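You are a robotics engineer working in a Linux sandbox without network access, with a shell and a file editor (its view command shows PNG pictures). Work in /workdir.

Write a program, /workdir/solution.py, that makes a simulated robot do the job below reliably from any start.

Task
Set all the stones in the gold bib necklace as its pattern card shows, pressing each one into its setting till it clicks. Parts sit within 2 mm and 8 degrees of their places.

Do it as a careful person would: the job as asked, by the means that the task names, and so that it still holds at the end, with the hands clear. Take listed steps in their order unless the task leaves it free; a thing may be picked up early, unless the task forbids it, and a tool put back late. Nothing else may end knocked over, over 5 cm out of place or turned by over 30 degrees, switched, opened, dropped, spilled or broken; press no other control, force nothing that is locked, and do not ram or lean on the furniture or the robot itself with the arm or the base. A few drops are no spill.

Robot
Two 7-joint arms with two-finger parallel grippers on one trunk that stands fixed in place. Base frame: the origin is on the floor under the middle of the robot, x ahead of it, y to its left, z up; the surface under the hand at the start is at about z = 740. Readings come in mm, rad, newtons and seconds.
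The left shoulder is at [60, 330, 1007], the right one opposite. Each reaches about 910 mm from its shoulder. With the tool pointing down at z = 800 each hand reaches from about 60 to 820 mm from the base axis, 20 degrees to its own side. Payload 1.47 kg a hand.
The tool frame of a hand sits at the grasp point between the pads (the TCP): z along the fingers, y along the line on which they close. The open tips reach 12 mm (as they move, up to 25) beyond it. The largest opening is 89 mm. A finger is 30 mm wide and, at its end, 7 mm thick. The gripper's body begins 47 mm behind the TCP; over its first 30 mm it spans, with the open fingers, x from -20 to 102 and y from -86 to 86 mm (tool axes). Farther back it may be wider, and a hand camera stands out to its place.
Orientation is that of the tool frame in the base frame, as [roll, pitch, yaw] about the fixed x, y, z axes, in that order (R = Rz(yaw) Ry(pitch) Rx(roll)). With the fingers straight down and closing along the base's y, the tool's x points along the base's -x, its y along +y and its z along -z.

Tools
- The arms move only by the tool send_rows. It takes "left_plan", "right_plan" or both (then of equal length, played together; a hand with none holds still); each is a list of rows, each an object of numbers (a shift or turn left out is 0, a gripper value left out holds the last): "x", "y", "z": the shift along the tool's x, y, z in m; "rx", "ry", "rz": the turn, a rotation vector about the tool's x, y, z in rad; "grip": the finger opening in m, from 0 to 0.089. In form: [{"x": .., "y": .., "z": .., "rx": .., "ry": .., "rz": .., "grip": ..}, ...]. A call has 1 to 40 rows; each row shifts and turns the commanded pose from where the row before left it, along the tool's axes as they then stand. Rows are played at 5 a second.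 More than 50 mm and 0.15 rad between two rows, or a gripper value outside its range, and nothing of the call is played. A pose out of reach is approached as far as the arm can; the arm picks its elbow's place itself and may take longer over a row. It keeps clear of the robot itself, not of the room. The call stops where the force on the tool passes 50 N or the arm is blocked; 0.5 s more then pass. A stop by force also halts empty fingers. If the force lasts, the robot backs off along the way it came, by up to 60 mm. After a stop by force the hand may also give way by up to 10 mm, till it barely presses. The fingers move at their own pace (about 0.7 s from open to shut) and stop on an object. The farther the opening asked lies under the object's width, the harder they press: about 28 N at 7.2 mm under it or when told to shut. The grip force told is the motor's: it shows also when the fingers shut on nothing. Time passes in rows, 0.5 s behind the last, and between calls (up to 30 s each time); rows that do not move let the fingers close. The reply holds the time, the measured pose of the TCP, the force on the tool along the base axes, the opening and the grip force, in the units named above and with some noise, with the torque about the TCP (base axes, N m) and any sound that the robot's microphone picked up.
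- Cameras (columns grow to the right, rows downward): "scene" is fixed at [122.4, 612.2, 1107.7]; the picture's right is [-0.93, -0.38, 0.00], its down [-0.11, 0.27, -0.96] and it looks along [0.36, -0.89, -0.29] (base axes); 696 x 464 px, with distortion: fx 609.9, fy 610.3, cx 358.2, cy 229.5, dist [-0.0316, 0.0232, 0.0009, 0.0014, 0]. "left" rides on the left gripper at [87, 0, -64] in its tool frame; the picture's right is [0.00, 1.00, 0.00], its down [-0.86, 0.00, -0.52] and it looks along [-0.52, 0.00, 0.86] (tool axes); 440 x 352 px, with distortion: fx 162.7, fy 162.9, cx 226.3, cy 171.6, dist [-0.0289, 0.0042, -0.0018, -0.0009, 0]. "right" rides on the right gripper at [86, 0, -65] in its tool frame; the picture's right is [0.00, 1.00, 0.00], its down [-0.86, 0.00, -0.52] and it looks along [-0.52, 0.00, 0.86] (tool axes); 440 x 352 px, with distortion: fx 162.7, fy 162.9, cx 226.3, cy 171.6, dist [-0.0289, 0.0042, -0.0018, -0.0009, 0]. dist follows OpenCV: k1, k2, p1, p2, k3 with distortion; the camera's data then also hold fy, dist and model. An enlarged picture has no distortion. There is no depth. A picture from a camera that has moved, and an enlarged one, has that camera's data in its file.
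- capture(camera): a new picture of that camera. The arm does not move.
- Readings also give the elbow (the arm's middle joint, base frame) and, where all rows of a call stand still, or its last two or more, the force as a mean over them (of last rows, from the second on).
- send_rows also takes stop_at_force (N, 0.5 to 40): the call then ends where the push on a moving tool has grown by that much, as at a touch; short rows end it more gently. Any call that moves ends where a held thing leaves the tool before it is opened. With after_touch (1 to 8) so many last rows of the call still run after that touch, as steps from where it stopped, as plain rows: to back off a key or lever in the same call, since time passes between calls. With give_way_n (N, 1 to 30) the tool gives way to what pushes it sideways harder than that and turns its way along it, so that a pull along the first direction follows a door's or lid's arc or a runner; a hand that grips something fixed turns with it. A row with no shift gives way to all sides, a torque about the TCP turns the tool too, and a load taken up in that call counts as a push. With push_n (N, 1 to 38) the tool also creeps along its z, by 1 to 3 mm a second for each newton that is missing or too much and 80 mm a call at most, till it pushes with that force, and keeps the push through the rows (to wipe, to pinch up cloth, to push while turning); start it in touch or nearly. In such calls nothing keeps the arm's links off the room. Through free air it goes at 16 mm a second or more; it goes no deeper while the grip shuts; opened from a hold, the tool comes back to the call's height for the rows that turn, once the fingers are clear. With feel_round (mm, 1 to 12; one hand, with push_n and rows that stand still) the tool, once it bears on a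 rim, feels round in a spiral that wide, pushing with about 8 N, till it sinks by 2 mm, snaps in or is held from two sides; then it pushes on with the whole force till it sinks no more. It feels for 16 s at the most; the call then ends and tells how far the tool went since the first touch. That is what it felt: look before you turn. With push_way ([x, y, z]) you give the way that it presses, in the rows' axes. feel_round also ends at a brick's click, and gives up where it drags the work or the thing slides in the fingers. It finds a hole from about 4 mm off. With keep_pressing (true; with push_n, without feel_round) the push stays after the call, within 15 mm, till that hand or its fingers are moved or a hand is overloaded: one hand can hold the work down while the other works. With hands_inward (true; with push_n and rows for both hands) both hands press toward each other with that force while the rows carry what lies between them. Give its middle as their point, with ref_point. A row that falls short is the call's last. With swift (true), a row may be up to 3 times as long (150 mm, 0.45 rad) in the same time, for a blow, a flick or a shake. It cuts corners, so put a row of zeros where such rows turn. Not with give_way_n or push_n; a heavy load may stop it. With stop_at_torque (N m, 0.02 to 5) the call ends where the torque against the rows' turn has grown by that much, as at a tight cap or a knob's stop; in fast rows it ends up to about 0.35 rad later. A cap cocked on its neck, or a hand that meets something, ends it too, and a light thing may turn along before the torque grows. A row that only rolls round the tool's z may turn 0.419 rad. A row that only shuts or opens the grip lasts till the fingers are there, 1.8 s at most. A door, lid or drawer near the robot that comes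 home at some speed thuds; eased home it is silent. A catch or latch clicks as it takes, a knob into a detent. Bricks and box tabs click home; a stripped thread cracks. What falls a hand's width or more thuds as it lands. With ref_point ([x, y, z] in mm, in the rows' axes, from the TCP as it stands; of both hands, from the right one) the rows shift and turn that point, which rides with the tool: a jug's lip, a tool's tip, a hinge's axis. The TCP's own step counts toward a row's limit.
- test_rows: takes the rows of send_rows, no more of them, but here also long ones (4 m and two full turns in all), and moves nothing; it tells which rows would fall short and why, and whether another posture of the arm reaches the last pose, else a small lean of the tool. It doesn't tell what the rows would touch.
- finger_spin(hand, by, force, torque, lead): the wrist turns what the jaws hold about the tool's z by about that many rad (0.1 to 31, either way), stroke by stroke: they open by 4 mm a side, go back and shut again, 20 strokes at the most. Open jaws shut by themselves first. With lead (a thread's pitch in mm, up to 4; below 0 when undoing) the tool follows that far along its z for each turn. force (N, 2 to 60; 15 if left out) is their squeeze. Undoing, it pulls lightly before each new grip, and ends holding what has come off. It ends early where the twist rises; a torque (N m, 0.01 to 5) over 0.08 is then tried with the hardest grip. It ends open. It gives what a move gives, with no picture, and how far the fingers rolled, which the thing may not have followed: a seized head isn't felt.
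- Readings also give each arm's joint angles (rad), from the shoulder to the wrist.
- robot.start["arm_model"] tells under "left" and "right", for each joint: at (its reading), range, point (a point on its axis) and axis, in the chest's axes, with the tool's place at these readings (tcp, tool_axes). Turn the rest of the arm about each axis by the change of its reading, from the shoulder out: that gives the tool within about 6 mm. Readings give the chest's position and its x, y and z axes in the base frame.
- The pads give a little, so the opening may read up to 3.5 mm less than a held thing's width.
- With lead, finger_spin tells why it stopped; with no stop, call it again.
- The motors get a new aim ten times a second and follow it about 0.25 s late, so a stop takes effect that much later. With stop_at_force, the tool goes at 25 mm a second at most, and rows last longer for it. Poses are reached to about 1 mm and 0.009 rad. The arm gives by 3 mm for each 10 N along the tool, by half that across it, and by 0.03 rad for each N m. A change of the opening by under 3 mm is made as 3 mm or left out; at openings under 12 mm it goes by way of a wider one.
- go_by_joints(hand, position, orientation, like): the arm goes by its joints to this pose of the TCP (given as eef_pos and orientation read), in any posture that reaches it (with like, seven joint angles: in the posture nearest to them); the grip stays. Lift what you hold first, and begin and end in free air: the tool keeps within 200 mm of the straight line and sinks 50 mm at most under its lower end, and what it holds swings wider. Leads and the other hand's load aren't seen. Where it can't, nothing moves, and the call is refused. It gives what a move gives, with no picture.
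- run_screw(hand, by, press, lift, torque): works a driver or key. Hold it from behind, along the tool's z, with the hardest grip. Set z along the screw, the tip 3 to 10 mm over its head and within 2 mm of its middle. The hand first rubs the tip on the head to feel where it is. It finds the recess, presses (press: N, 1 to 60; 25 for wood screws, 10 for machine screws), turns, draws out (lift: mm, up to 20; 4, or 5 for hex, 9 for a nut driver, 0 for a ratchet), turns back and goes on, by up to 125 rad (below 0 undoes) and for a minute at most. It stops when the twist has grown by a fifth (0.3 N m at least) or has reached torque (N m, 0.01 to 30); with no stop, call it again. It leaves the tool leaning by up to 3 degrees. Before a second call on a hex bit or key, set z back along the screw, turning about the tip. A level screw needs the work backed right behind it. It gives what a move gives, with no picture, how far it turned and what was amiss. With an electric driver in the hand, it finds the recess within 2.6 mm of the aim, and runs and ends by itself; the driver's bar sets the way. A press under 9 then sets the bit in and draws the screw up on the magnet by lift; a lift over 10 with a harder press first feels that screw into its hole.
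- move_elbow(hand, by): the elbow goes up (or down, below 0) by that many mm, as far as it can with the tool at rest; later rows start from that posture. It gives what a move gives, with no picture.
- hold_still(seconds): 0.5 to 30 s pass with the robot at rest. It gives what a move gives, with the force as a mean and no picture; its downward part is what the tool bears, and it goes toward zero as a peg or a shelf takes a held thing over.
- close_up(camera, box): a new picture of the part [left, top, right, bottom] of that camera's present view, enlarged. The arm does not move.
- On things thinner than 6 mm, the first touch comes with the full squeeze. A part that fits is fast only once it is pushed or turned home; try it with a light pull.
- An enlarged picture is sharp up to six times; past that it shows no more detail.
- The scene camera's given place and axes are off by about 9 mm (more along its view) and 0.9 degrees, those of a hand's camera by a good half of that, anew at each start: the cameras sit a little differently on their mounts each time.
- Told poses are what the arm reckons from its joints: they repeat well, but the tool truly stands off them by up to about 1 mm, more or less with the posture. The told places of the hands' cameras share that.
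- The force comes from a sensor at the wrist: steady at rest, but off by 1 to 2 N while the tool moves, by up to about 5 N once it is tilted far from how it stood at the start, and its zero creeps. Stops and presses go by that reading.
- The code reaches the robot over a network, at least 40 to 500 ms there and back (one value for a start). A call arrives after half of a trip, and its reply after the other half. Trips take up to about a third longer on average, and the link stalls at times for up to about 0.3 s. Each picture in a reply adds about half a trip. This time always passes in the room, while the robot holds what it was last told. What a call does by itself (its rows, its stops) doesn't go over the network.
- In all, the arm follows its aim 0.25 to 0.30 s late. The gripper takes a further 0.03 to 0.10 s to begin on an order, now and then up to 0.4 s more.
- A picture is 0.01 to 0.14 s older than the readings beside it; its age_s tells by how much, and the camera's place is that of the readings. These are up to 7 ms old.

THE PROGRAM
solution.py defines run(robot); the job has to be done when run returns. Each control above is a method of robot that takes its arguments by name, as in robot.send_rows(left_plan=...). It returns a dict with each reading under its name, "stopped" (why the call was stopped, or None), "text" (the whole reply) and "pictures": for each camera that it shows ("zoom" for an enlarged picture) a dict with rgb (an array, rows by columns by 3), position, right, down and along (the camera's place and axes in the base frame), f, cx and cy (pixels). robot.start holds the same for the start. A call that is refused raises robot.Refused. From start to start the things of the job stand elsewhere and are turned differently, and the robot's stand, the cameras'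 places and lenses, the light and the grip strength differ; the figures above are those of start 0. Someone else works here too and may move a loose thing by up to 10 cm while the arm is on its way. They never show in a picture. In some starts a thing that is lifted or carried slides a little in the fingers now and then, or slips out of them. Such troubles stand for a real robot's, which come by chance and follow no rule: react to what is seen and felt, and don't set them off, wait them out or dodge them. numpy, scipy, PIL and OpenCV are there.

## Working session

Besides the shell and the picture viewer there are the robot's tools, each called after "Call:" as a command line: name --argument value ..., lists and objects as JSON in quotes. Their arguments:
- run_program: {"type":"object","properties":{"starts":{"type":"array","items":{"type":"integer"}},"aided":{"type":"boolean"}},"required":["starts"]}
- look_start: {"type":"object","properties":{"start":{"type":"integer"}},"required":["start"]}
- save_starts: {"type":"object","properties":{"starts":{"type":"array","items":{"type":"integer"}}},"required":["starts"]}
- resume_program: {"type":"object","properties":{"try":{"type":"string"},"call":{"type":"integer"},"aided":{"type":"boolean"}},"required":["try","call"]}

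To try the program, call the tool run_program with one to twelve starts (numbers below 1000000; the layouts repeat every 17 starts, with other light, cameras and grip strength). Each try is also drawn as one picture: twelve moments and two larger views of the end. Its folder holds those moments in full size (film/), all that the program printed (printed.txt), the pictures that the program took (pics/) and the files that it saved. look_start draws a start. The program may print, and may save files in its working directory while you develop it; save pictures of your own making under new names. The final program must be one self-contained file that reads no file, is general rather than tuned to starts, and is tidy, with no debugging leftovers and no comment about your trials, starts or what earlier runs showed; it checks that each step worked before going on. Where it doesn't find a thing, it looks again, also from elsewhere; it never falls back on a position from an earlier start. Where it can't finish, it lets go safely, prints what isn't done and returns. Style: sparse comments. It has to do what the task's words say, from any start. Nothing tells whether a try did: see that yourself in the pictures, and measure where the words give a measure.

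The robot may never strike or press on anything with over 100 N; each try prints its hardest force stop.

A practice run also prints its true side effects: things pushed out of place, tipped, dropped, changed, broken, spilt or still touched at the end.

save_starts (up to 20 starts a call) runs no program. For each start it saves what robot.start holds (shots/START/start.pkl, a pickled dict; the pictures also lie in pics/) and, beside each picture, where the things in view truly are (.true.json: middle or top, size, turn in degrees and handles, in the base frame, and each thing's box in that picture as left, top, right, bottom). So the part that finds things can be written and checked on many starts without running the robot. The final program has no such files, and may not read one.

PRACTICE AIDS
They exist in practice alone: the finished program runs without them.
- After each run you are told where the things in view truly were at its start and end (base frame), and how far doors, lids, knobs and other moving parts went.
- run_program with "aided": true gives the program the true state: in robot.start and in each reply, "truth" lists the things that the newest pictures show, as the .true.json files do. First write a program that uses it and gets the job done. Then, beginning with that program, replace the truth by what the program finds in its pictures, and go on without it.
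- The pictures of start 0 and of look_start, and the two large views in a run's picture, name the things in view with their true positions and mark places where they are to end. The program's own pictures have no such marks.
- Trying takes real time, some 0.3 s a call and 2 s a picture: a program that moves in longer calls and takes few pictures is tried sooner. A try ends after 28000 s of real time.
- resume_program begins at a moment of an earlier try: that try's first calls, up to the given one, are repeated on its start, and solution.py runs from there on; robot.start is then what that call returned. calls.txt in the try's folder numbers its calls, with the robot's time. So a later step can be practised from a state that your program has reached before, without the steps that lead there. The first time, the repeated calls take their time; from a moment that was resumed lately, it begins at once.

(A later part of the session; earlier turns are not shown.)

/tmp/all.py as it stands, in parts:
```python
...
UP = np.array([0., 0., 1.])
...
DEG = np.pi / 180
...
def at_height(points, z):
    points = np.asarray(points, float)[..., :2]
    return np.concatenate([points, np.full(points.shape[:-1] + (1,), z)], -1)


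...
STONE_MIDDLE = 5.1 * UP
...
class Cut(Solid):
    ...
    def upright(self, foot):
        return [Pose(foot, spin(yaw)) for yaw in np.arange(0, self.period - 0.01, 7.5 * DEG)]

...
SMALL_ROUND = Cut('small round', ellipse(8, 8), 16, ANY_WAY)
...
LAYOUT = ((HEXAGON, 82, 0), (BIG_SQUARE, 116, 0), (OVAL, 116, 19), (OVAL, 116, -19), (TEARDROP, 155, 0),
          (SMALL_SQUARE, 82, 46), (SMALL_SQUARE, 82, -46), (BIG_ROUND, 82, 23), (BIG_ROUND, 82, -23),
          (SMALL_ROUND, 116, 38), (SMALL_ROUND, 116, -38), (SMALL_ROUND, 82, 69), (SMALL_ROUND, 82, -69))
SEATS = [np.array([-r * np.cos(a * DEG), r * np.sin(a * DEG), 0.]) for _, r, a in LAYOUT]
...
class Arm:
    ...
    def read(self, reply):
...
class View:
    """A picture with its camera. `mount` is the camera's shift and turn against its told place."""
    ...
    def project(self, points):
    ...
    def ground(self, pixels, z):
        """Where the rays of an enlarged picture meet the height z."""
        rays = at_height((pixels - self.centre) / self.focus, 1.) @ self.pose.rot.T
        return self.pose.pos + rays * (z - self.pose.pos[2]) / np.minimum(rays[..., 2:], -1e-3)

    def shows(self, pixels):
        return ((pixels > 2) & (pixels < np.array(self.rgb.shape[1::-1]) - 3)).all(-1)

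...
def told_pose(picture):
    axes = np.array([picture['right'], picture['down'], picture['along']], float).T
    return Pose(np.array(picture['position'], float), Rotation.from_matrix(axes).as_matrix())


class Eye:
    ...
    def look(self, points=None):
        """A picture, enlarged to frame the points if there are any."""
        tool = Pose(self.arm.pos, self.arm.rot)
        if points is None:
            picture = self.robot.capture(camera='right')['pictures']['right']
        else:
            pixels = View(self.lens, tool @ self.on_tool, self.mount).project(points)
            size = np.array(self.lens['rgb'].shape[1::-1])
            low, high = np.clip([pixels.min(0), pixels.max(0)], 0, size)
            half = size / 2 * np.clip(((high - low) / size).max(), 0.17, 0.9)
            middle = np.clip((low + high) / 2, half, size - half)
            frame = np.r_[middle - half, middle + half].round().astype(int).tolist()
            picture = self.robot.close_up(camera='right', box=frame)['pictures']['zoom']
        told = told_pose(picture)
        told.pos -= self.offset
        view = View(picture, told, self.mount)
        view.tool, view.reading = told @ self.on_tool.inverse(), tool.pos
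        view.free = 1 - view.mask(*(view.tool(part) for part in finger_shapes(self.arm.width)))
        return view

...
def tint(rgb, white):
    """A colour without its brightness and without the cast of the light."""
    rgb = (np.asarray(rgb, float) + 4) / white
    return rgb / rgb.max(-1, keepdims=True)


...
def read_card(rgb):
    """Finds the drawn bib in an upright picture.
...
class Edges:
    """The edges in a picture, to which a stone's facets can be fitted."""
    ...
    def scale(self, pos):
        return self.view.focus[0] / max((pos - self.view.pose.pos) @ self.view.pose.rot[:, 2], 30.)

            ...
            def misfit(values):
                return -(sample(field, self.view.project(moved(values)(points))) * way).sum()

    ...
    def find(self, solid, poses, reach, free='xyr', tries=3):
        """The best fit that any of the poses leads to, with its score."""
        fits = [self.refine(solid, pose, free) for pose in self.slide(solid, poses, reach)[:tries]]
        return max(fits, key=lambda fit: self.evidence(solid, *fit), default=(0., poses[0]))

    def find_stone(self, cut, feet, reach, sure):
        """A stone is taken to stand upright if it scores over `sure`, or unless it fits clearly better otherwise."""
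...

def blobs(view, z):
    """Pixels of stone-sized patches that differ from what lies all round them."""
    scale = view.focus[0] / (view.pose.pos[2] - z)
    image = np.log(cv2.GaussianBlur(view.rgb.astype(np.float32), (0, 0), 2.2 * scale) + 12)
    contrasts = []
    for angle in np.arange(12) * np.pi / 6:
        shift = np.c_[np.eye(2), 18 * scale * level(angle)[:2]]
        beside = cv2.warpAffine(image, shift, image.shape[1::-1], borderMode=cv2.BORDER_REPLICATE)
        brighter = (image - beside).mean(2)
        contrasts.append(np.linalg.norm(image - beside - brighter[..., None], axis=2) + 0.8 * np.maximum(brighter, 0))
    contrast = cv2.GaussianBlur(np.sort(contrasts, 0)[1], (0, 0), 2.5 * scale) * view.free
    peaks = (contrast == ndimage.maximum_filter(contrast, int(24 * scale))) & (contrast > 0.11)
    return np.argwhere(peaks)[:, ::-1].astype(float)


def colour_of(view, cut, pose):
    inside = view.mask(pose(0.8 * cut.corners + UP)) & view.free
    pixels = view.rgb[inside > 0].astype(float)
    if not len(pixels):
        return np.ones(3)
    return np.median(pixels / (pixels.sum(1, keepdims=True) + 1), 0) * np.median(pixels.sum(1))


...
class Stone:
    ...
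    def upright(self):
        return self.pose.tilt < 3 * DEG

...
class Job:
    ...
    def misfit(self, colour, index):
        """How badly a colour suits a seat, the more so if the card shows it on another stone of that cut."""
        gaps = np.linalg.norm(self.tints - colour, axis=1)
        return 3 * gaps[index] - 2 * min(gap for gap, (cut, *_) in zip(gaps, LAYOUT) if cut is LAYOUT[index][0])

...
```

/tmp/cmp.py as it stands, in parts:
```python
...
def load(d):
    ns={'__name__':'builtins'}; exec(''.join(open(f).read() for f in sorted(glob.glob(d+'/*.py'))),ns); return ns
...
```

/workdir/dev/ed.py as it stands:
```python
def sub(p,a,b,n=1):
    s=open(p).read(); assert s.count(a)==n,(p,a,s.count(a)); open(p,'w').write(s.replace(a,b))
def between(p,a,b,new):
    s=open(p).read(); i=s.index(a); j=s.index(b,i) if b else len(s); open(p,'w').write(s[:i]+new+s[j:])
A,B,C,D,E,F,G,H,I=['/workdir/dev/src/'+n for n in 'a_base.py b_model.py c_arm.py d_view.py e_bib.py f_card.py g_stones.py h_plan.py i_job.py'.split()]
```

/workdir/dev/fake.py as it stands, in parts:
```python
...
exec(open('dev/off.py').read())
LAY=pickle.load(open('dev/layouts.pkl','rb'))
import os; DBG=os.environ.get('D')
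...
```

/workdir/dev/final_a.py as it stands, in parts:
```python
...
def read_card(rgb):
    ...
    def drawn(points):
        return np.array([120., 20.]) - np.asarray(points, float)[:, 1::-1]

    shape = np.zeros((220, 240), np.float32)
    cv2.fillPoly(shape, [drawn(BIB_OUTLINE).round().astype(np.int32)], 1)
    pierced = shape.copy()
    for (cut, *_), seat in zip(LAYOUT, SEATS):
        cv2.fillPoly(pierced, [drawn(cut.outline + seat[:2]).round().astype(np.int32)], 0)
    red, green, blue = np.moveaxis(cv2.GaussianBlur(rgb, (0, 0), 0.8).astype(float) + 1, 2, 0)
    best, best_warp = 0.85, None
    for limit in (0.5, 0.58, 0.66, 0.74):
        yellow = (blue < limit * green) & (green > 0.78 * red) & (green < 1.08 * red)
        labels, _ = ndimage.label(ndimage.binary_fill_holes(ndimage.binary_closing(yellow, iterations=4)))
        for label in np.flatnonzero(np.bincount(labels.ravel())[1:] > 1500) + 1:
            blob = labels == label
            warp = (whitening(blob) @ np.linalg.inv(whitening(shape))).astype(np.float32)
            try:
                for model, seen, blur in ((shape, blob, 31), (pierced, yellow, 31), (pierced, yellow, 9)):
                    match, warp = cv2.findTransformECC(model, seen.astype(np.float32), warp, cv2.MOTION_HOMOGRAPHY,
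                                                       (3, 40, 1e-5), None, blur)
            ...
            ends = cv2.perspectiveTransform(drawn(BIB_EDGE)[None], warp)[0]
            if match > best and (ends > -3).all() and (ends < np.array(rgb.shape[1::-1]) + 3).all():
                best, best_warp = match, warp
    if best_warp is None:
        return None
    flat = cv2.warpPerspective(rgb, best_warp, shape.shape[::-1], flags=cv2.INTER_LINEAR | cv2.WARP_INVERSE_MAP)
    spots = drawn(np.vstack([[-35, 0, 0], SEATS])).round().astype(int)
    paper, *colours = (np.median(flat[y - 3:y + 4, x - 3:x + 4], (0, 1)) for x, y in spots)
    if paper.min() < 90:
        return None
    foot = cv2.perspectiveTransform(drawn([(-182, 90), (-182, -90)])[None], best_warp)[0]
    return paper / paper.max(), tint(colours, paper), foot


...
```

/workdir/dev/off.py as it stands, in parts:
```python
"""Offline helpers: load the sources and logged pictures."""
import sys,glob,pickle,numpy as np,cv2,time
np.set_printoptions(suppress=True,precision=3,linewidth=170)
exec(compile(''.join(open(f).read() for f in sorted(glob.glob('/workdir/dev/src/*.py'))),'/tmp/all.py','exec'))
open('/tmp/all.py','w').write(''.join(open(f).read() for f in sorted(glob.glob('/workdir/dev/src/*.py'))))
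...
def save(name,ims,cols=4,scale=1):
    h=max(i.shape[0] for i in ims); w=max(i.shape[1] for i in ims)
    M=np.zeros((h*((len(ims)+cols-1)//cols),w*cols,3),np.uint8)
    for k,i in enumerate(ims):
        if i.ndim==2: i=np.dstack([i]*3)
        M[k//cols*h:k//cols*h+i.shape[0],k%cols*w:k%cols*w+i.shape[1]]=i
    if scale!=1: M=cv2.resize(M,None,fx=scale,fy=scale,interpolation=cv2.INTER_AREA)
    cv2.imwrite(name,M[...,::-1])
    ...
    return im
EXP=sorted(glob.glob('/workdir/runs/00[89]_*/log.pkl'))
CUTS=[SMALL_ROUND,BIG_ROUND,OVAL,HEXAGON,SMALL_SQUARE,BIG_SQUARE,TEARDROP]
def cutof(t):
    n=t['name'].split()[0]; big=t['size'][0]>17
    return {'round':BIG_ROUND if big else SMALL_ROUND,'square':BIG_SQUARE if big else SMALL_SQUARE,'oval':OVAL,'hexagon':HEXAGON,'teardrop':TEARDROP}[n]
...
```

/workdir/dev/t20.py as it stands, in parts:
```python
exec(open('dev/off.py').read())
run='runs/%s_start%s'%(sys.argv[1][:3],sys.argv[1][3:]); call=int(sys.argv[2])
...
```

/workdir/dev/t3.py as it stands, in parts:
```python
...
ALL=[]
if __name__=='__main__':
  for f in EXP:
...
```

View /tmp/a.png

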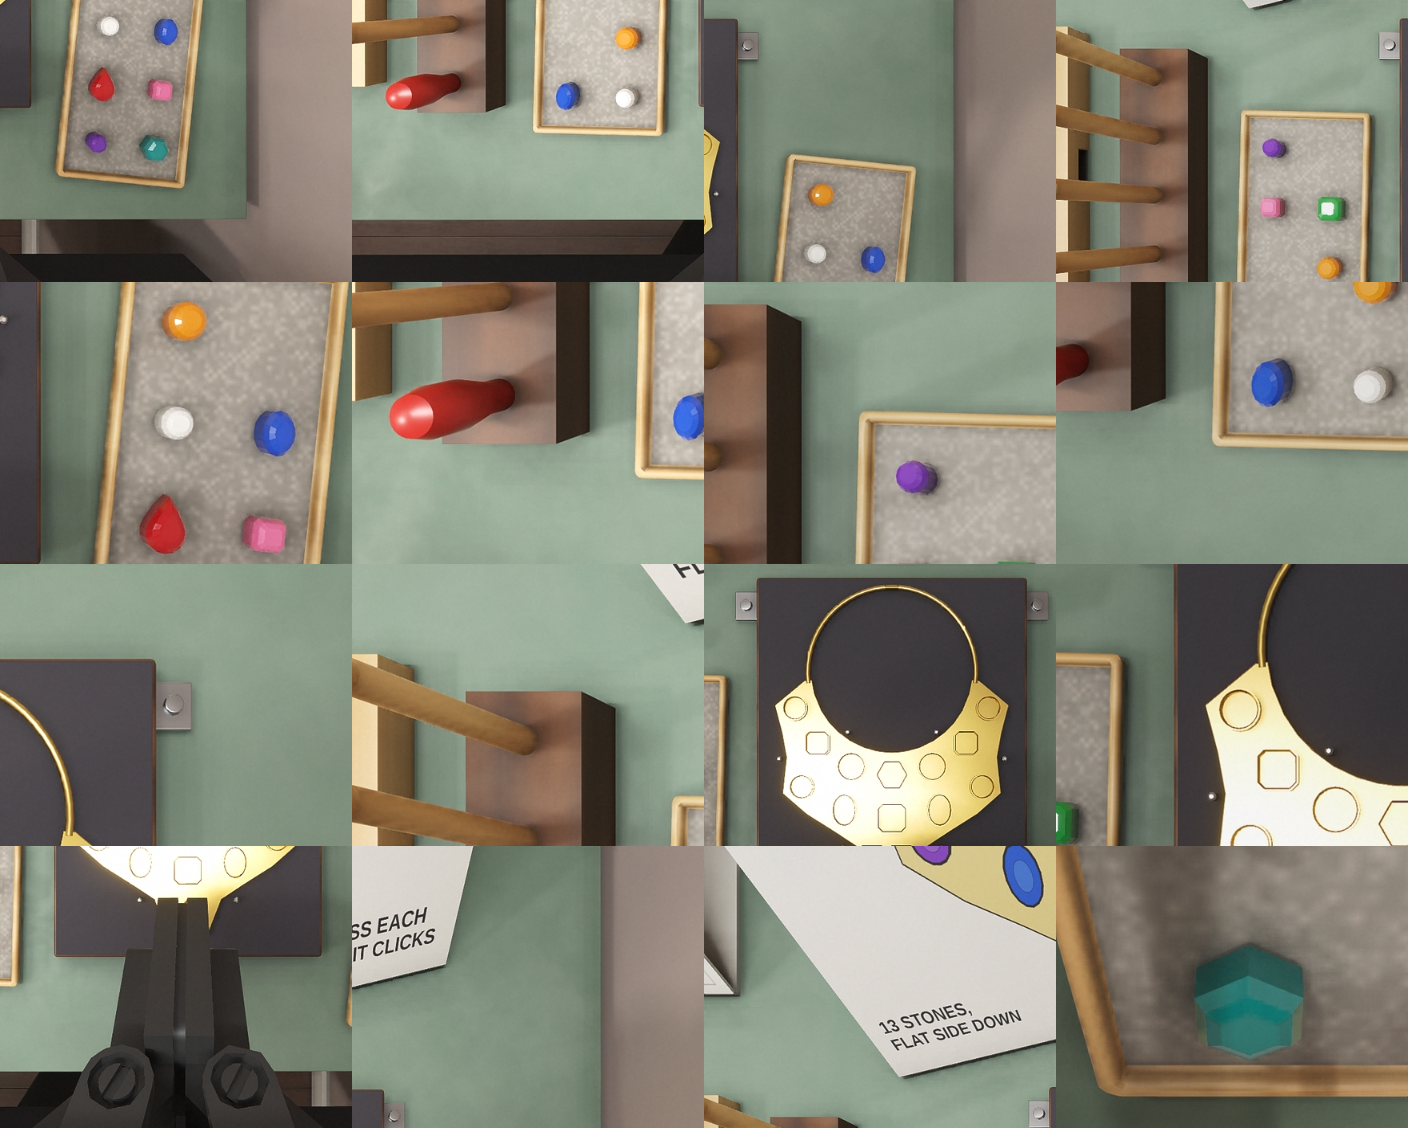

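```bash
cd /workdir; cat > dev/t23.py <<'EOF'
exec(open('dev/off.py').read())
import json
def pic(f):
    p=json.load(open(f[:-3]+'json')); p['rgb']=cv2.imread(f)[...,::-1].copy(); v=View(p,told_pose(p),np.zeros(6)); v.free=np.ones(p['rgb'].shape[:2],np.uint8); return v
if __name__=='__main__':
  run='runs/020_start202/pics/'
  c=pic(run+'021_right.png'); white,tints,_=read_card(c.rgb); print(white,tints[[9,11,12]])
  for n,foot in (('023',(401,-353,744)),('026',(401,-353,744)),('029',(401,-353,744)),('024',(339,-2,744)),('032',(339,-2,744)),('031',(490,44,744)),('036',(490,-99,764.8)),('037',(490,-99,764.8)),('036',(490,-252,764.8))):
    v=pic(run+n+'_zoom.png'); E=Edges(v); foot=np.array(foot,float)
    s,p=E.find(SMALL_ROUND,SMALL_ROUND.upright(foot),10); s2,p2=E.find_stone(SMALL_ROUND,[p.pos],6,0.42)
    B=blobs(v,752); d=np.linalg.norm(B-v.project(p(STONE_MIDDLE)),axis=1).min()
    print(n,round(E.scale(foot),2),'up',round(s,3),p.pos.round(),'any',round(s2,3),round(p2.tilt/DEG),'tint',tint(colour_of(v,SMALL_ROUND,p),white),'blob',round(d,1))
EOF
python3 dev/t23.py; python3 - <<'EOF'
import glob,pickle,numpy as np
for run in sorted(glob.glob('/workdir/runs/01[2-9]_*')):
    N=pickle.load(open(run+'/notes.pkl','rb'))
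    for n in N:
        a=n['a']
        if a[0]=='survey':
            d=a[2]; print(run[-12:],a[1],[ (d[i][1],d[i][0][2]) if i in d else None for i in (11,12)],'min other',min(d[i][1] for i in d if i<11),end=' | '); break
    print([round(n['a'][2],2) for n in N if n['a'][0]=='inspect' and n['a'][1]>10][:6])
EOF
```

```text
[1.    0.983 0.966] [[0.784 0.526 1.   ]
 [1.    0.96  0.792]
 [0.983 0.995 1.   ]]
023 1.42 up 0.384 [ 401. -352.  744.] any 0.383 0 tint [0.999 1.    0.996] blob 1.7
026 1.43 up 0.384 [ 401. -352.  744.] any 0.384 0 tint [1.    1.    0.995] blob 1.8
029 2.47 up 0.441 [ 401. -352.  744.] any 0.441 0 tint [0.999 1.    0.997] blob 2.8
024 1.44 up 0.303 [339.   3. 744.] any 0.302 0 tint [0.989 0.997 1.   ] blob 3.8
032 2.47 up 0.35 [339.   3. 744.] any 0.351 0 tint [0.995 0.999 1.   ] blob 6.7
031 2.49 up 0.423 [492.  48. 744.] any 0.423 0 tint [0.725 0.414 1.   ] blob 2.3
036 1.57 up 0.279 [492. -95. 765.] any 0.492 148 tint [0.994 1.    0.846] blob 16.5
037 2.67 up 0.33 [491. -97. 765.] any 0.6 154 tint [1.    0.984 0.812] blob 25.2
036 1.57 up 0.272 [ 492. -249.  765.] any 0.517 161 tint [1.    0.864 0.445] blob 18.1
012_start100 4 [(0.45, 744.0), (0.42, 744.0)] min other 0.4 | [np.float64(0.34), np.float64(0.47), np.float64(0.46), np.float64(0.5), np.float64(0.45), np.float64(0.46)]
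012_start101 4 [(0.42, 744.0), (0.45, 744.0)] min other 0.41 | [np.float64(0.13), np.float64(0.52), np.float64(0.49), np.float64(0.46), np.float64(0.41), np.float64(0.53)]
012_start102 4 [(0.4, 744.0), (0.48, 744.0)] min other 0.4 | [np.float64(0.49), np.float64(0.45), np.float64(0.46), np.float64(0.41), np.float64(0.52), np.float64(0.46)]
012_start103 4 [(0.44, 744.0), (0.52, 744.0)] min other 0.41 | [np.float64(0.52), np.float64(0.45), np.float64(0.44), np.float64(0.45), np.float64(0.43), np.float64(0.53)]
012_start104 4 [(0.42, 744.0), (0.45, 744.0)] min other 0.41 | [np.float64(0.51), np.float64(0.47), np.float64(0.45), np.float64(0.41), np.float64(0.49), np.float64(0.45)]
012_start105 4 [(0.56, 744.0), (0.44, 744.0)] min other 0.4 | [np.float64(0.39), np.float64(0.46), np.float64(0.48), np.float64(0.43), np.float64(0.44), np.float64(0.48)]
012_start106 4 [(0.47, 744.0), (0.45, 744.0)] min other 0.41 | [np.float64(0.38), np.float64(0.49), np.float64(0.43), np.float64(0.5), np.float64(0.46), np.float64(0.47)]
012_start107 4 [(0.42, 744.0), (0.47, 744.0)] min other 0.4 | [np.float64(0.52), np.float64(0.51), np.float64(0.48), np.float64(0.43), np.float64(0.52), np.float64(0.5)]
012_start108 4 [(0.45, 744.0), (0.46, 744.0)] min other 0.4 | [np.float64(0.47), np.float64(0.45), np.float64(0.45), np.float64(0.38), np.float64(0.47), np.float64(0.46)]
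012_start109 4 [(0.45, 744.0), (0.46, 744.0)] min other 0.41 | [np.float64(0.49), np.float64(0.46), np.float64(0.43), np.float64(0.36), np.float64(0.46), np.float64(0.46)]
012_start110 4 [(0.42, 744.0), (0.45, 744.0)] min other 0.4 | [np.float64(0.4), np.float64(0.47), np.float64(0.44), np.float64(0.42), np.float64(0.25), np.float64(0.24)]
012_start111 4 [(0.44, 744.0), (0.52, 744.0)] min other 0.4 | [np.float64(0.52), np.float64(0.49), np.float64(0.48), np.float64(0.39), np.float64(0.49), np.float64(0.47)]
013_start119 4 [(0.36, 744.0), (0.45, 744.0)] min other 0.41 | [np.float64(0.48), np.float64(0.4), np.float64(0.49), np.float64(0.45), np.float64(0.42)]
013_start120 8 [(0.33, 744.0), (0.43, 744.0)] min other 0.39 | [np.float64(0.5), np.float64(0.46), np.float64(0.51), np.float64(0.51), np.float64(0.52)]
013_start122 4 [(0.4, 744.0), (0.35, 744.0)] min other 0.41 | [np.float64(0.47), np.float64(0.45), np.float64(0.48), np.float64(0.46), np.float64(0.46)]
013_start125 4 [(0.35, 744.0), (0.43, 744.0)] min other 0.4 | [np.float64(0.43), np.float64(0.45), np.float64(0.46), np.float64(0.48), np.float64(0.43)]
013_start127 4 [(0.35, 744.0), (0.41, 744.0)] min other 0.37 | [np.float64(0.52), np.float64(0.45), np.float64(0.49), np.float64(0.53), np.float64(0.5)]
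013_start128 4 [(0.37, 744.0), (0.42, 744.0)] min other 0.37 | [np.float64(0.48), np.float64(0.46), np.float64(0.06), np.float64(0.49), np.float64(0.48), np.float64(0.46)]
013_start130 4 [(0.35, 744.0), (0.43, 744.0)] min other 0.4 | [np.float64(0.49), np.float64(0.48), np.float64(0.51), np.float64(0.49), np.float64(0.51), np.float64(0.44)]
013_start133 4 [(0.4, 744.0), (0.36, 744.0)] min other 0.4 | [np.float64(0.46), np.float64(0.5), np.float64(0.46), np.float64(0.51), np.float64(0.47)]
014_start136 4 [(0.37, 744.0), (0.42, 744.0)] min other 0.4 | [np.float64(0.48), np.float64(0.47), np.float64(0.48), np.float64(0.46), np.float64(0.47), np.float64(0.45)]
014_start139 4 [(0.38, 744.0), (0.43, 744.0)] min other 0.39 | [np.float64(0.49), np.float64(0.5), np.float64(0.5), np.float64(0.45), np.float64(0.38), np.float64(0.59)]
014_start142 4 [(0.33, 744.0), (0.42, 744.0)] min other 0.41 | [np.float64(0.49), np.float64(0.47), np.float64(0.47), np.float64(0.44), np.float64(0.47)]
014_start144 8 [(0.32, 744.0), (0.42, 744.0)] min other 0.39 | [np.float64(0.52), np.float64(0.46), np.float64(0.48), np.float64(0.49), np.float64(0.46), np.float64(0.46)]
014_start145 4 [(0.36, 744.0), (0.46, 744.0)] min other 0.41 | [np.float64(0.5), np.float64(0.43), np.float64(0.56), np.float64(0.45), np.float64(0.47), np.float64(0.57)]
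014_start147 4 [(0.36, 744.0), (0.46, 744.0)] min other 0.41 | [np.float64(0.45), np.float64(0.46), np.float64(0.53), np.float64(0.55), np.float64(0.56), np.float64(0.56)]
014_start150 4 [(0.37, 744.0), (0.4, 744.0)] min other 0.38 | [np.float64(0.5), np.float64(0.46), np.float64(0.47), np.float64(0.4), np.float64(0.19), np.float64(0.13)]
014_start152 8 [(0.33, 744.0), (0.44, 744.0)] min other 0.4 | [np.float64(0.49), np.float64(0.49), np.float64(0.49), np.float64(0.44), np.float64(0.51), np.float64(0.53)]
015_start139 4 [(0.38, 744.0), (0.44, 744.0)] min other 0.39 | [np.float64(0.52), np.float64(0.52), np.float64(0.52), np.float64(0.46), np.float64(0.34), np.float64(0.18)]
015_start144 8 [(0.32, 744.0), (0.42, 744.0)] min other 0.4 | [np.float64(0.52), np.float64(0.48), np.float64(0.49), np.float64(0.49), np.float64(0.44)]
015_start145 4 [(0.35, 744.0), (0.46, 744.0)] min other 0.4 | [np.float64(0.49), np.float64(0.46), np.float64(0.52), np.float64(0.5), np.float64(0.51), np.float64(0.47)]
015_start147 4 [(0.36, 744.0), (0.4, 744.0)] min other 0.41 | [np.float64(0.5), np.float64(0.45), np.float64(0.52), np.float64(0.5), np.float64(0.49), np.float64(0.49)]
015_start150 4 [(0.36, 744.0), (0.44, 744.0)] min other 0.38 | [np.float64(0.52), np.float64(0.51), np.float64(0.47), np.float64(0.46), np.float64(0.26), np.float64(0.15)]
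015_start153 4 [(0.36, 744.0), (0.42, 744.0)] min other 0.4 | [np.float64(0.49), np.float64(0.64), np.float64(0.46), np.float64(0.6), np.float64(0.43), np.float64(0.47)]
015_start155 4 [(0.35, 744.0), (0.41, 744.0)] min other 0.4 | [np.float64(0.44), np.float64(0.47), np.float64(0.49), np.float64(0.49), np.float64(0.44), np.float64(0.43)]
015_start157 4 [(0.35, 744.0), (0.4, 744.0)] min other 0.4 | [np.float64(0.51), np.float64(0.5), np.float64(0.47), np.float64(0.46), np.float64(0.68), np.float64(0.58)]
015_start160 4 [(0.36, 744.0), (0.44, 744.0)] min other 0.4 | [np.float64(0.48), np.float64(0.49), np.float64(0.46), np.float64(0.43), np.float64(0.54), np.float64(0.16)]
015_start163 4 [(0.38, 744.0), (0.44, 744.0)] min other 0.4 | [np.float64(0.49), np.float64(0.46), np.float64(0.49), np.float64(0.49), np.float64(0.46)]
016_start120 8 [(0.33, 744.0), (0.43, 744.0)] min other 0.39 | []
016_start128 4 [(0.42, 744.0), (0.34, 744.0)] min other 0.37 | []
/016_start34 8 [(0.33, 744.0), (0.42, 744.0)] min other 0.4 | []
/016_start37 8 [(0.33, 744.0), (0.34, 744.0)] min other 0.4 | []
/016_start61 4 [(0.36, 744.0), (0.42, 744.0)] min other 0.41 | []
017_start128 4 [(0.36, 744.0), (0.42, 744.0)] min other 0.38 | []
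017_start144 4 [(0.34, 744.0), (0.44, 744.0)] min other 0.39 | []
/017_start34 4 [(0.36, 744.0), (0.4, 744.0)] min other 0.4 | []
/017_start37 4 [(0.33, 744.0), (0.36, 744.0)] min other 0.4 | []
/017_start61 4 [(0.36, 744.0), (0.42, 744.0)] min other 0.4 | []
018_start139 4 [(0.38, 744.0), (0.45, 744.0)] min other 0.39 | [np.float64(0.53), np.float64(0.45), np.float64(0.49), np.float64(0.6), np.float64(0.63), np.float64(0.7)]
018_start144 8 [(0.31, 744.0), (0.42, 744.0)] min other 0.4 | [np.float64(0.49), np.float64(0.46), np.float64(0.47), np.float64(0.47), np.float64(0.46)]
018_start147 4 [(0.35, 744.0), (0.46, 744.0)] min other 0.41 | [np.float64(0.63), np.float64(0.47), np.float64(0.46), np.float64(0.48), np.float64(0.53), np.float64(0.49)]
018_start150 4 [(0.38, 744.0), (0.44, 744.0)] min other 0.37 | [np.float64(0.51), np.float64(0.47), np.float64(0.48), np.float64(0.53), np.float64(0.5)]
018_start155 4 [(0.34, 744.0), (0.41, 744.0)] min other 0.4 | [np.float64(0.48), np.float64(0.44), np.float64(0.42), np.float64(0.42), np.float64(0.51), np.float64(0.43)]
018_start157 4 [(0.34, 744.0), (0.4, 744.0)] min other 0.41 | [np.float64(0.51), np.float64(0.5), np.float64(0.16), np.float64(0.57), np.float64(0.5), np.float64(0.49)]
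018_start160 4 [(0.33, 744.0), (0.4, 744.0)] min other 0.4 | [np.float64(0.49), np.float64(0.44), np.float64(0.5), np.float64(0.21), np.float64(0.48), np.float64(0.17)]
018_start163 4 [(0.37, 744.0), (0.43, 744.0)] min other 0.4 | [np.float64(0.49), np.float64(0.45), np.float64(0.51), np.float64(0.45), np.float64(0.49)]
019_start139 4 [(0.38, 744.0), (0.42, 744.0)] min other 0.39 | []
019_start144 8 [(0.33, 744.0), (0.43, 744.0)] min other 0.4 | []
019_start147 4 [(0.35, 744.0), (0.45, 744.0)] min other 0.41 | []
019_start150 4 [(0.37, 744.0), (0.4, 744.0)] min other 0.39 | []
019_start163 4 [(0.37, 744.0), (0.43, 744.0)] min other 0.4 | []
/019_start37 4 [(0.34, 744.0), (0.38, 744.0)] min other 0.39 | []
```

```bash
cd /workdir; cat > dev/t24.py <<'EOF'
exec(open('dev/off.py').read())
import os,json
F='dev/cards.pkl'
if not os.path.exists(F):
    C={}
    for run in sorted(glob.glob('runs/01[2-9]_*')):
        s=run.split('start')[1]
        if s in C: continue
        N=pickle.load(open(run+'/notes.pkl','rb')); k=[n['call'] for n in N if n['a'][0]=='card'][0]
        C[s]=cv2.imdecode(pickle.load(open(run+'/log.pkl','rb'))[k][2]['pictures']['right']['png'],1)
    for run in sorted(glob.glob('runs/020_*')):
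        f=sorted(glob.glob(run+'/pics/0[12]?_right.png'))[-1]; C[run.split('start')[1]]=cv2.imread(f)[...,::-1].copy()
    pickle.dump(C,open(F,'wb'))
C=pickle.load(open(F,'rb')); flats=[]; T=[]
wp=cv2.warpPerspective
def spy(*a,**k):
    r=wp(*a,**k); flats.append(r.copy()); return r
cv2.warpPerspective=spy
for s,rgb in C.items():
    w,t,_=read_card(rgb); T.append(t)
    for x,y in (np.array([120,20])-np.array(SEATS)[:,1::-1]).round().astype(int): cv2.rectangle(flats[-1],(x-3,y-3),(x+3,y+3),(0,0,0))
    cv2.putText(flats[-1],s,(100,20),0,0.6,(0,0,0),2)
T=np.array(T); d=np.linalg.norm(T-np.median(T,0),axis=2)
for s,x in zip(C,d):
    if x.max()>0.08: print(s,x.argmax(),x.max().round(2),x[11:].round(2))
print(len(C),np.median(T,0)[9:])
o=np.argsort(-d.max(1))[:8]; save('/tmp/a.png',[flats[i] for i in o],4,1.4); save('/tmp/b.png',[C['202']],1,2)
EOF
python3 dev/t24.py
```

```text
100 6 0.09 [0.01 0.01]
104 7 0.1 [0.03 0.02]
105 9 0.16 [0.05 0.01]
110 5 0.1 [0.03 0.  ]
125 9 0.09 [0.01 0.  ]
37 9 0.1 [0.02 0.  ]
202 11 0.21 [0.21 0.02]
205 7 0.11 [0.   0.01]
48 [[0.76  0.492 1.   ]
 [0.754 0.483 1.   ]
 [0.962 0.975 1.   ]
 [0.974 0.983 1.   ]]
```

View /tmp/a.png

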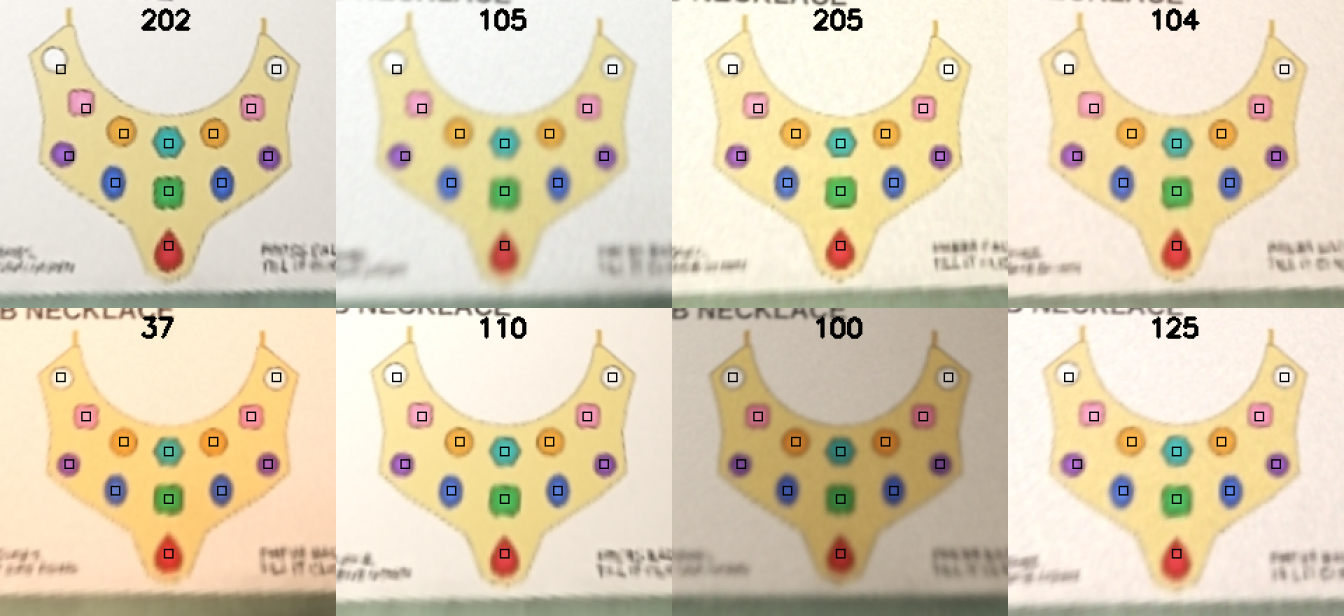

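```bash
cd /workdir; cat > /tmp/t.py <<'EOF'
exec(open('dev/off.py').read())
C=pickle.load(open('dev/cards.pkl','rb'))
ecc=cv2.findTransformECC
def spy(*a):
    r=ecc(*a); print(round(r[0],3),end=' '); return r
cv2.findTransformECC=spy
ims=[]
for s in ('202','105','205'):
    rgb=C[s]; read_card(rgb); print()
    red,green,blue=np.moveaxis(cv2.GaussianBlur(rgb,(0,0),0.8).astype(float)+1,2,0)
    ims+=[rgb]+[(255*((blue<l*green)&(green>0.78*red)&(green<1.08*red))).astype(np.uint8) for l in (0.66,0.74)]
save('/tmp/a.png',ims,3)
EOF
python3 /tmp/t.py
```

```text
0.884 0.836 0.731 0.919 0.899 0.851 0.906 0.857 0.761 
0.888 0.836 0.738 0.916 0.906 0.866 0.896 0.844 0.728 
0.9 0.842 0.739 0.956 0.924 0.912 0.898 0.833 0.71 
```

View /tmp/a.png

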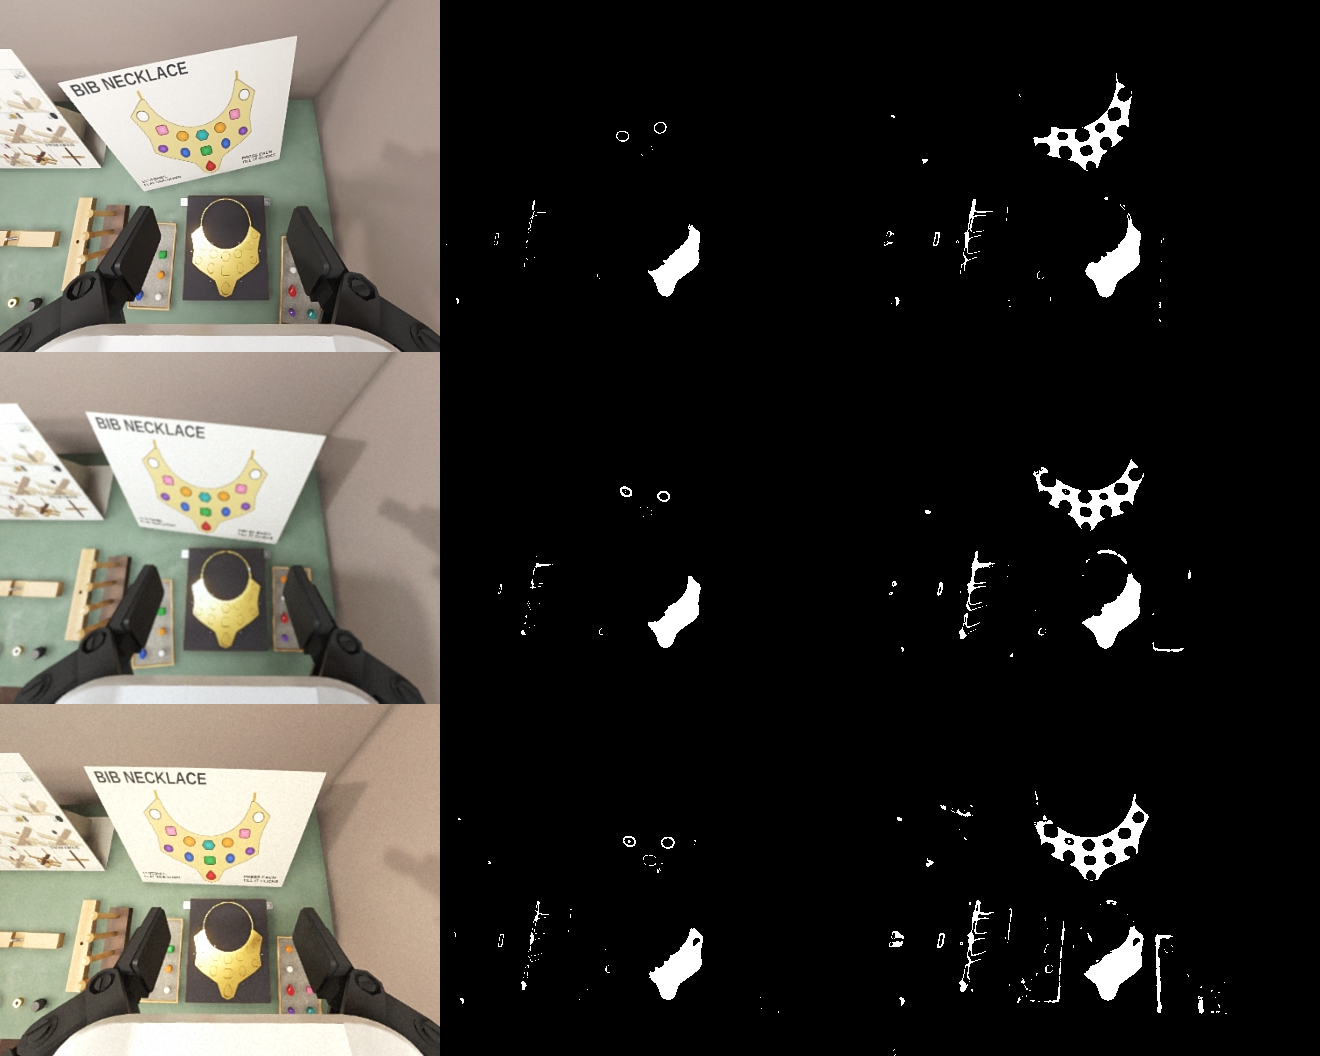

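```bash
cd /workdir; cat > dev/t25.py <<'EOF'
exec(open('dev/off.py').read())
import multiprocessing as mp
C=pickle.load(open('dev/cards.pkl','rb')); keys=list(C)
ecc=cv2.findTransformECC; M=[]
def spy(*a):
    r=ecc(*a)
    if a[-1]==9: M.append(r[0])
    return r
cv2.findTransformECC=spy
def one(k):
    rng=np.random.default_rng(k); rgb=C[keys[k%len(keys)]]
    if k>=len(keys): rgb=np.clip(255*(rgb/255*rng.uniform(0.65,1.12)*rng.uniform(0.9,1.1,3))**np.exp(rng.uniform(-.3,.3))+rng.normal(0,3,rgb.shape),0,255).astype(np.uint8)
    M.clear(); t=time.process_time(); r=read_card(rgb)
    return r and r[1],max(M,default=0),time.process_time()-t,r and r[2]
with mp.Pool(2) as P: R=P.map(one,range(4*len(keys)))
n=len(keys); med=np.median([r[0] for r in R[:n] if r[0] is not None],0)
for name,part in (('real',R[:n]),('altered',R[n:])):
    ok=[r for r in part if r[0] is not None]; d=np.array([np.linalg.norm(r[0]-med,axis=1) for r in ok])
    print(name,len(ok),'/',len(part),'match',np.percentile([r[1] for r in ok],[0,5,50]),'white err',np.percentile(d[:,11:].max(1),[50,95,100]),'cpu',np.mean([r[2] for r in part]).round(1))
print([keys[k%n] for k,r in enumerate(R) if r[0] is None])
pickle.dump([r[3] for r in R[:n]],open(sys.argv[1],'wb'))
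EOF
OMP_NUM_THREADS=1 python3 dev/t25.py /tmp/foot0.pkl; cat > /tmp/e.py <<'EOF'
exec(open('/workdir/dev/ed.py').read())
sub(F,"""    red, green, blue = np.moveaxis(cv2.GaussianBlur(rgb, (0, 0), 0.8).astype(float) + 1, 2, 0)
""","""    brightest = np.percentile(rgb[:len(rgb) // 2], 92, (0, 1))
    red, green, blue = np.moveaxis((cv2.GaussianBlur(rgb, (0, 0), 0.8) + 1.) / (brightest + 1), 2, 0)
""")
sub(F,"for limit in (0.5, 0.58, 0.66, 0.74):","for limit in np.arange(0.56, 0.95, 0.06):")
sub(F,"(green > 0.78 * red) & (green < 1.08 * red)","(green > 0.84 * red) & (green < 1.08 * red)")
EOF
python3 /tmp/e.py; OMP_NUM_THREADS=1 python3 dev/t25.py /tmp/foot1.pkl; python3 -c "
import pickle,numpy as np
a,b=(np.array(pickle.load(open(f'/tmp/foot{i}.pkl','rb'))) for i in (0,1)); d=b-a; print(d.mean(0).round(2),np.abs(d).max((1,2)).round(1))"
```

```text
real 48 / 48 match [0.851 0.877 0.956] white err [0.012 0.037 0.212] cpu 0.8
altered 98 / 144 match [0.852 0.877 0.961] white err [0.022 0.042 0.091] cpu 0.9
['102', '105', '106', '108', '110', '111', '125', '127', '130', '142', '147', '153', '163', '37', '200', '203', '208', '101', '102', '105', '109', '128', '133', '142', '152', '157', '160', '163', '202', '203', '205', '207', '209', '105', '108', '109', '110', '111', '130', '133', '145', '163', '37', '205', '209', '210']
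real 48 / 48 match [0.957 0.973 0.976] white err [0.013 0.03  0.038] cpu 3.2
altered 143 / 144 match [0.92  0.962 0.975] white err [0.018 0.047 0.091] cpu 3.2
['211']
[[-1.11  1.44]
 [ 0.7   1.27]] [1.1 1.1 1.4 0.8 1.9 2.3 1.4 1.5 1.8 1.  1.8 1.8 0.9 1.3 1.9 2.1 0.7 2.1
 1.7 2.5 2.2 0.7 1.5 1.7 1.2 0.6 0.7 1.9 1.7 1.8 0.1 1.2 1.6 1.4 0.7 0.9
 2.6 0.9 2.4 1.9 1.8 1.6 1.3 1.8 1.7 2.3 1.3 1.6]
```

```bash
cd /workdir; cat > /tmp/e.py <<'EOF'
exec(open('/workdir/dev/ed.py').read())
sub(F,"    if paper.min() < 90:\n","    if (paper < 0.5 * brightest).any():\n")
sub(F,"best, best_warp = 0.85, None","best, best_warp = 0.88, None")
EOF
python3 /tmp/e.py; OMP_NUM_THREADS=1 python3 dev/t25.py /tmp/foot1.pkl; cat > dev/t26.py <<'EOF'
import glob,pickle,sys,numpy as np
np.set_printoptions(suppress=True,precision=2,linewidth=200)
D={}
def add(k,v,run): D.setdefault(k,[]).append((float(v),run))
for run in sorted(sum((glob.glob(f'/workdir/runs/{p}_*') for p in sys.argv[1:]),[])):
    N=pickle.load(open(run+'/notes.pkl','rb')); r=run.split('/')[-1].replace('_start',':')
    for k,n in enumerate(N):
        a=n['a']; t=f"{r}@{n['call']}"
        if a[0]=='bib': add('bib match >0.75',a[1],t)
        if a[0]=='calibrated': add('calib >120',a[4],t)
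        if a[0]=='track': add('track >150',a[3],t)
        if a[0]=='in hand': add('in hand >0.22',a[1],t); add('-hand off <1.7',-np.linalg.norm(a[2]),t)
        if a[0]=='setting': add('setting >0.2',a[2],t)
        if a[0]=='inspect' and a[2]>0.25: add('inspect >0.3',a[2],t)
        if a[0]=='inspect' and a[2]>0.35: add('-misfit <0.75',-a[3],t)
for k,v in D.items():
    v.sort(); x=np.array([a for a,_ in v]); print(k,len(v),np.percentile(x,[1,5,50]),[(round(a,2),b) for a,b in v[:7]])
EOF
python3 dev/t26.py 012 014 015 018 019
```

```text
real 48 / 48 match [0.957 0.973 0.976] white err [0.013 0.03  0.038] cpu 2.8
altered 143 / 144 match [0.92  0.962 0.975] white err [0.018 0.047 0.091] cpu 2.5
['211']
bib match >0.75 44 [0.88 0.89 0.93] [(0.88, '015:160@3'), (0.88, '018:160@3'), (0.89, '012:100@3'), (0.89, '018:139@3'), (0.89, '014:150@3'), (0.89, '019:139@3'), (0.89, '014:139@3')]
calib >120 44 [285.86 291.   295.  ] [(285.0, '014:136@15'), (287.0, '015:147@16'), (291.0, '012:108@18'), (291.0, '019:147@16'), (292.0, '014:139@17'), (292.0, '015:139@18'), (292.0, '018:139@18')]
inspect >0.3 2726 [0.39 0.43 0.53] [(0.25, '014:145@384'), (0.25, '015:150@1460'), (0.25, '012:110@449'), (0.26, '014:145@695'), (0.26, '014:145@375'), (0.26, '014:145@734'), (0.26, '015:150@1407')]
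-misfit <0.75 2708 [-0.47 -0.35 -0.13] [(-0.92, '018:150@238'), (-0.75, '018:157@1221'), (-0.65, '012:110@228'), (-0.63, '018:157@1161'), (-0.62, '015:160@652'), (-0.61, '018:157@685'), (-0.58, '018:157@188')]
in hand >0.22 502 [0.29 0.32 0.41] [(0.26, '012:111@157'), (0.27, '015:155@212'), (0.27, '014:142@176'), (0.28, '014:136@842'), (0.29, '014:136@282'), (0.29, '012:104@147'), (0.29, '012:108@110')]
-hand off <1.7 502 [-1.21 -0.79 -0.47] [(-1.87, '018:155@554'), (-1.75, '012:101@398'), (-1.56, '015:150@619'), (-1.55, '015:150@628'), (-1.3, '012:101@187'), (-1.21, '018:160@631'), (-1.21, '014:152@413')]
setting >0.2 500 [0.45 0.48 0.56] [(0.4, '015:163@156'), (0.41, '018:155@152'), (0.44, '012:110@153'), (0.44, '012:104@108'), (0.44, '018:155@204'), (0.45, '012:108@110'), (0.45, '015:155@174')]
track >150 878 [319. 325. 330.] [(312.0, '014:136@574'), (314.0, '014:150@417'), (317.0, '014:144@599'), (317.0, '018:155@504'), (318.0, '014:147@732'), (318.0, '015:144@558'), (319.0, '014:139@830')]
```

```bash
cd /workdir; cat > dev/t27.py <<'EOF'
"""Survey margins on the logged first tiles."""
exec(open('dev/off.py').read())
import multiprocessing as mp,inspect,re
LAY=pickle.load(open('dev/layouts.pkl','rb'))
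src=open('/tmp/all.py').read(); b=src[src.index('def blobs'):src.index('def colour_of')]
exec(b.replace('def blobs','def blobs2').replace('contrast > 0.11','contrast > 0.03').replace('.astype(float)\n','.astype(float),contrast[peaks]\n'))
runs={}
for run in sorted(glob.glob('runs/01[2-9]_*')+glob.glob('runs/02[1-9]_*')):
    if glob.glob(run+'/log.pkl'): runs[run.split('start')[1]]=run
def one(s):
    run=runs[s]; L=pickle.load(open(run+'/log.pkl','rb')); N=pickle.load(open(run+'/notes.pkl','rb'))
    a=[n['a'] for n in N if n['a'][0]=='calibrated'][0]; k=[n['call'] for n in N if n['a'][0]=='card'][0]
    dec=lambda p:dict(p,rgb=cv2.imdecode(p['png'],1))
    white,tints,_=read_card(dec(L[k][2]['pictures']['right'])['rgb']); job=Job.__new__(Job); job.tints=tints
    V=[]
    for n,kw,o in L[k+1:]:
        if n.startswith('close_up') and len(V)<4:
            p=dec(o['pictures']['zoom']); t=told_pose(p); t.pos-=a[5]; v=View(p,t,a[3]); v.free=np.ones(p['rgb'].shape[:2],np.uint8); V.append(v)
    out=[]
    for t in LAY[int(s)%17][1]:
        cut=cutof(t); foot=at_height(t['centre'],744); best=None
        for v in V:
            if not v.shows(v.project(foot+cut.corners)).all(): continue
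            if not hasattr(v,'B'): v.B=blobs2(v,752); v.E=Edges(v)
            d=np.linalg.norm(v.B[0]-v.project(foot+7*UP),axis=1); i=d.argmin()
            if d[i]>12: continue
            f=v.ground(v.B[0][i],751)-7*UP; sc,p=v.E.find(cut,cut.upright(f),7); col=tint(colour_of(v,cut,p),white)
            idx=min((i for i in range(13) if LAYOUT[i][0] is cut),key=lambda i:job.misfit(col,i))
            px=v.B[0][i].astype(int); c0=tint(cv2.blur(v.rgb,(7,7))[px[1],px[0]],white)
            r=(idx,v.B[1][i],sc,job.misfit(c0,idx),job.misfit(col,idx))
            if best is None or r[2]>best[2]: best=r
        if best: out.append(best)
        else: print(s,'no blob',t['name'],t['centre'])
    return out
with mp.Pool(2) as P: R=np.array(sum(P.map(one,list(runs)),[]))
print(len(runs),'starts')
for i in sorted(set(R[:,0])):
    x=R[R[:,0]==i]; print(int(i),LAYOUT[int(i)][0].name,len(x),'contrast',np.percentile(x[:,1],[0,5,50]),'score',np.percentile(x[:,2],[0,5,50]),'misfit px',np.percentile(x[:,3],[95,100]),'body',np.percentile(x[:,4],[95,100]))
EOF
OMP_NUM_THREADS=1 timeout 550 python3 dev/t27.py; python3 - <<'EOF'
import glob,pickle,numpy as np
D={}
for run in glob.glob('/workdir/runs/01[2-9]_*'):
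    for n in pickle.load(open(run+'/notes.pkl','rb')):
        if n['a'][0]=='in hand': D.setdefault(n['cut'],[]).append(n['a'][1])
for k,v in D.items(): print(k,len(v),np.percentile(v,[0,5,50]).round(2))
EOF
```

```text
36 starts
0 hexagon 36 contrast [0.539 0.552 0.715] score [0.449 0.474 0.501] misfit px [0.095 0.102] body [0.123 0.127]
1 big square 36 contrast [0.282 0.303 0.373] score [0.462 0.49  0.553] misfit px [0.645 0.665] body [0.208 0.236]
2 oval 8 contrast [0.651 0.652 0.757] score [0.38  0.383 0.402] misfit px [0.112 0.119] body [0.087 0.094]
3 oval 64 contrast [0.649 0.675 0.777] score [0.372 0.393 0.416] misfit px [0.151 0.202] body [0.131 0.139]
4 teardrop 36 contrast [0.671 0.684 0.798] score [0.386 0.404 0.427] misfit px [0.148 0.155] body [0.155 0.165]
5 small square 1 contrast [0.249 0.249 0.249] score [0.411 0.411 0.411] misfit px [0.383 0.383] body [0.016 0.016]
6 small square 71 contrast [0.273 0.299 0.388] score [0.405 0.422 0.469] misfit px [0.196 0.251] body [0.205 0.257]
7 big round 3 contrast [0.545 0.558 0.68 ] score [0.36  0.361 0.365] misfit px [0.167 0.174] body [0.059 0.064]
8 big round 69 contrast [0.512 0.625 0.83 ] score [0.359 0.369 0.398] misfit px [0.159 0.191] body [0.151 0.188]
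9 small round 10 contrast [0.522 0.529 0.596] score [0.356 0.371 0.39 ] misfit px [0.116 0.118] body [0.101 0.101]
10 small round 62 contrast [0.49  0.514 0.579] score [0.353 0.376 0.4  ] misfit px [0.119 0.151] body [0.113 0.128]
11 small round 10 contrast [0.234 0.238 0.284] score [0.248 0.253 0.28 ] misfit px [0.062 0.064] body [0.024 0.025]
12 small round 62 contrast [0.218 0.239 0.319] score [0.232 0.271 0.343] misfit px [0.064 0.112] body [0.034 0.059]
hexagon 41 [0.42 0.46 0.5 ]
big square 46 [0.39 0.45 0.51]
oval 96 [0.24 0.27 0.34]
teardrop 42 [0.3  0.36 0.41]
small square 91 [0.41 0.44 0.5 ]
big round 92 [0.26 0.34 0.4 ]
small round 190 [0.3  0.33 0.4 ]
```

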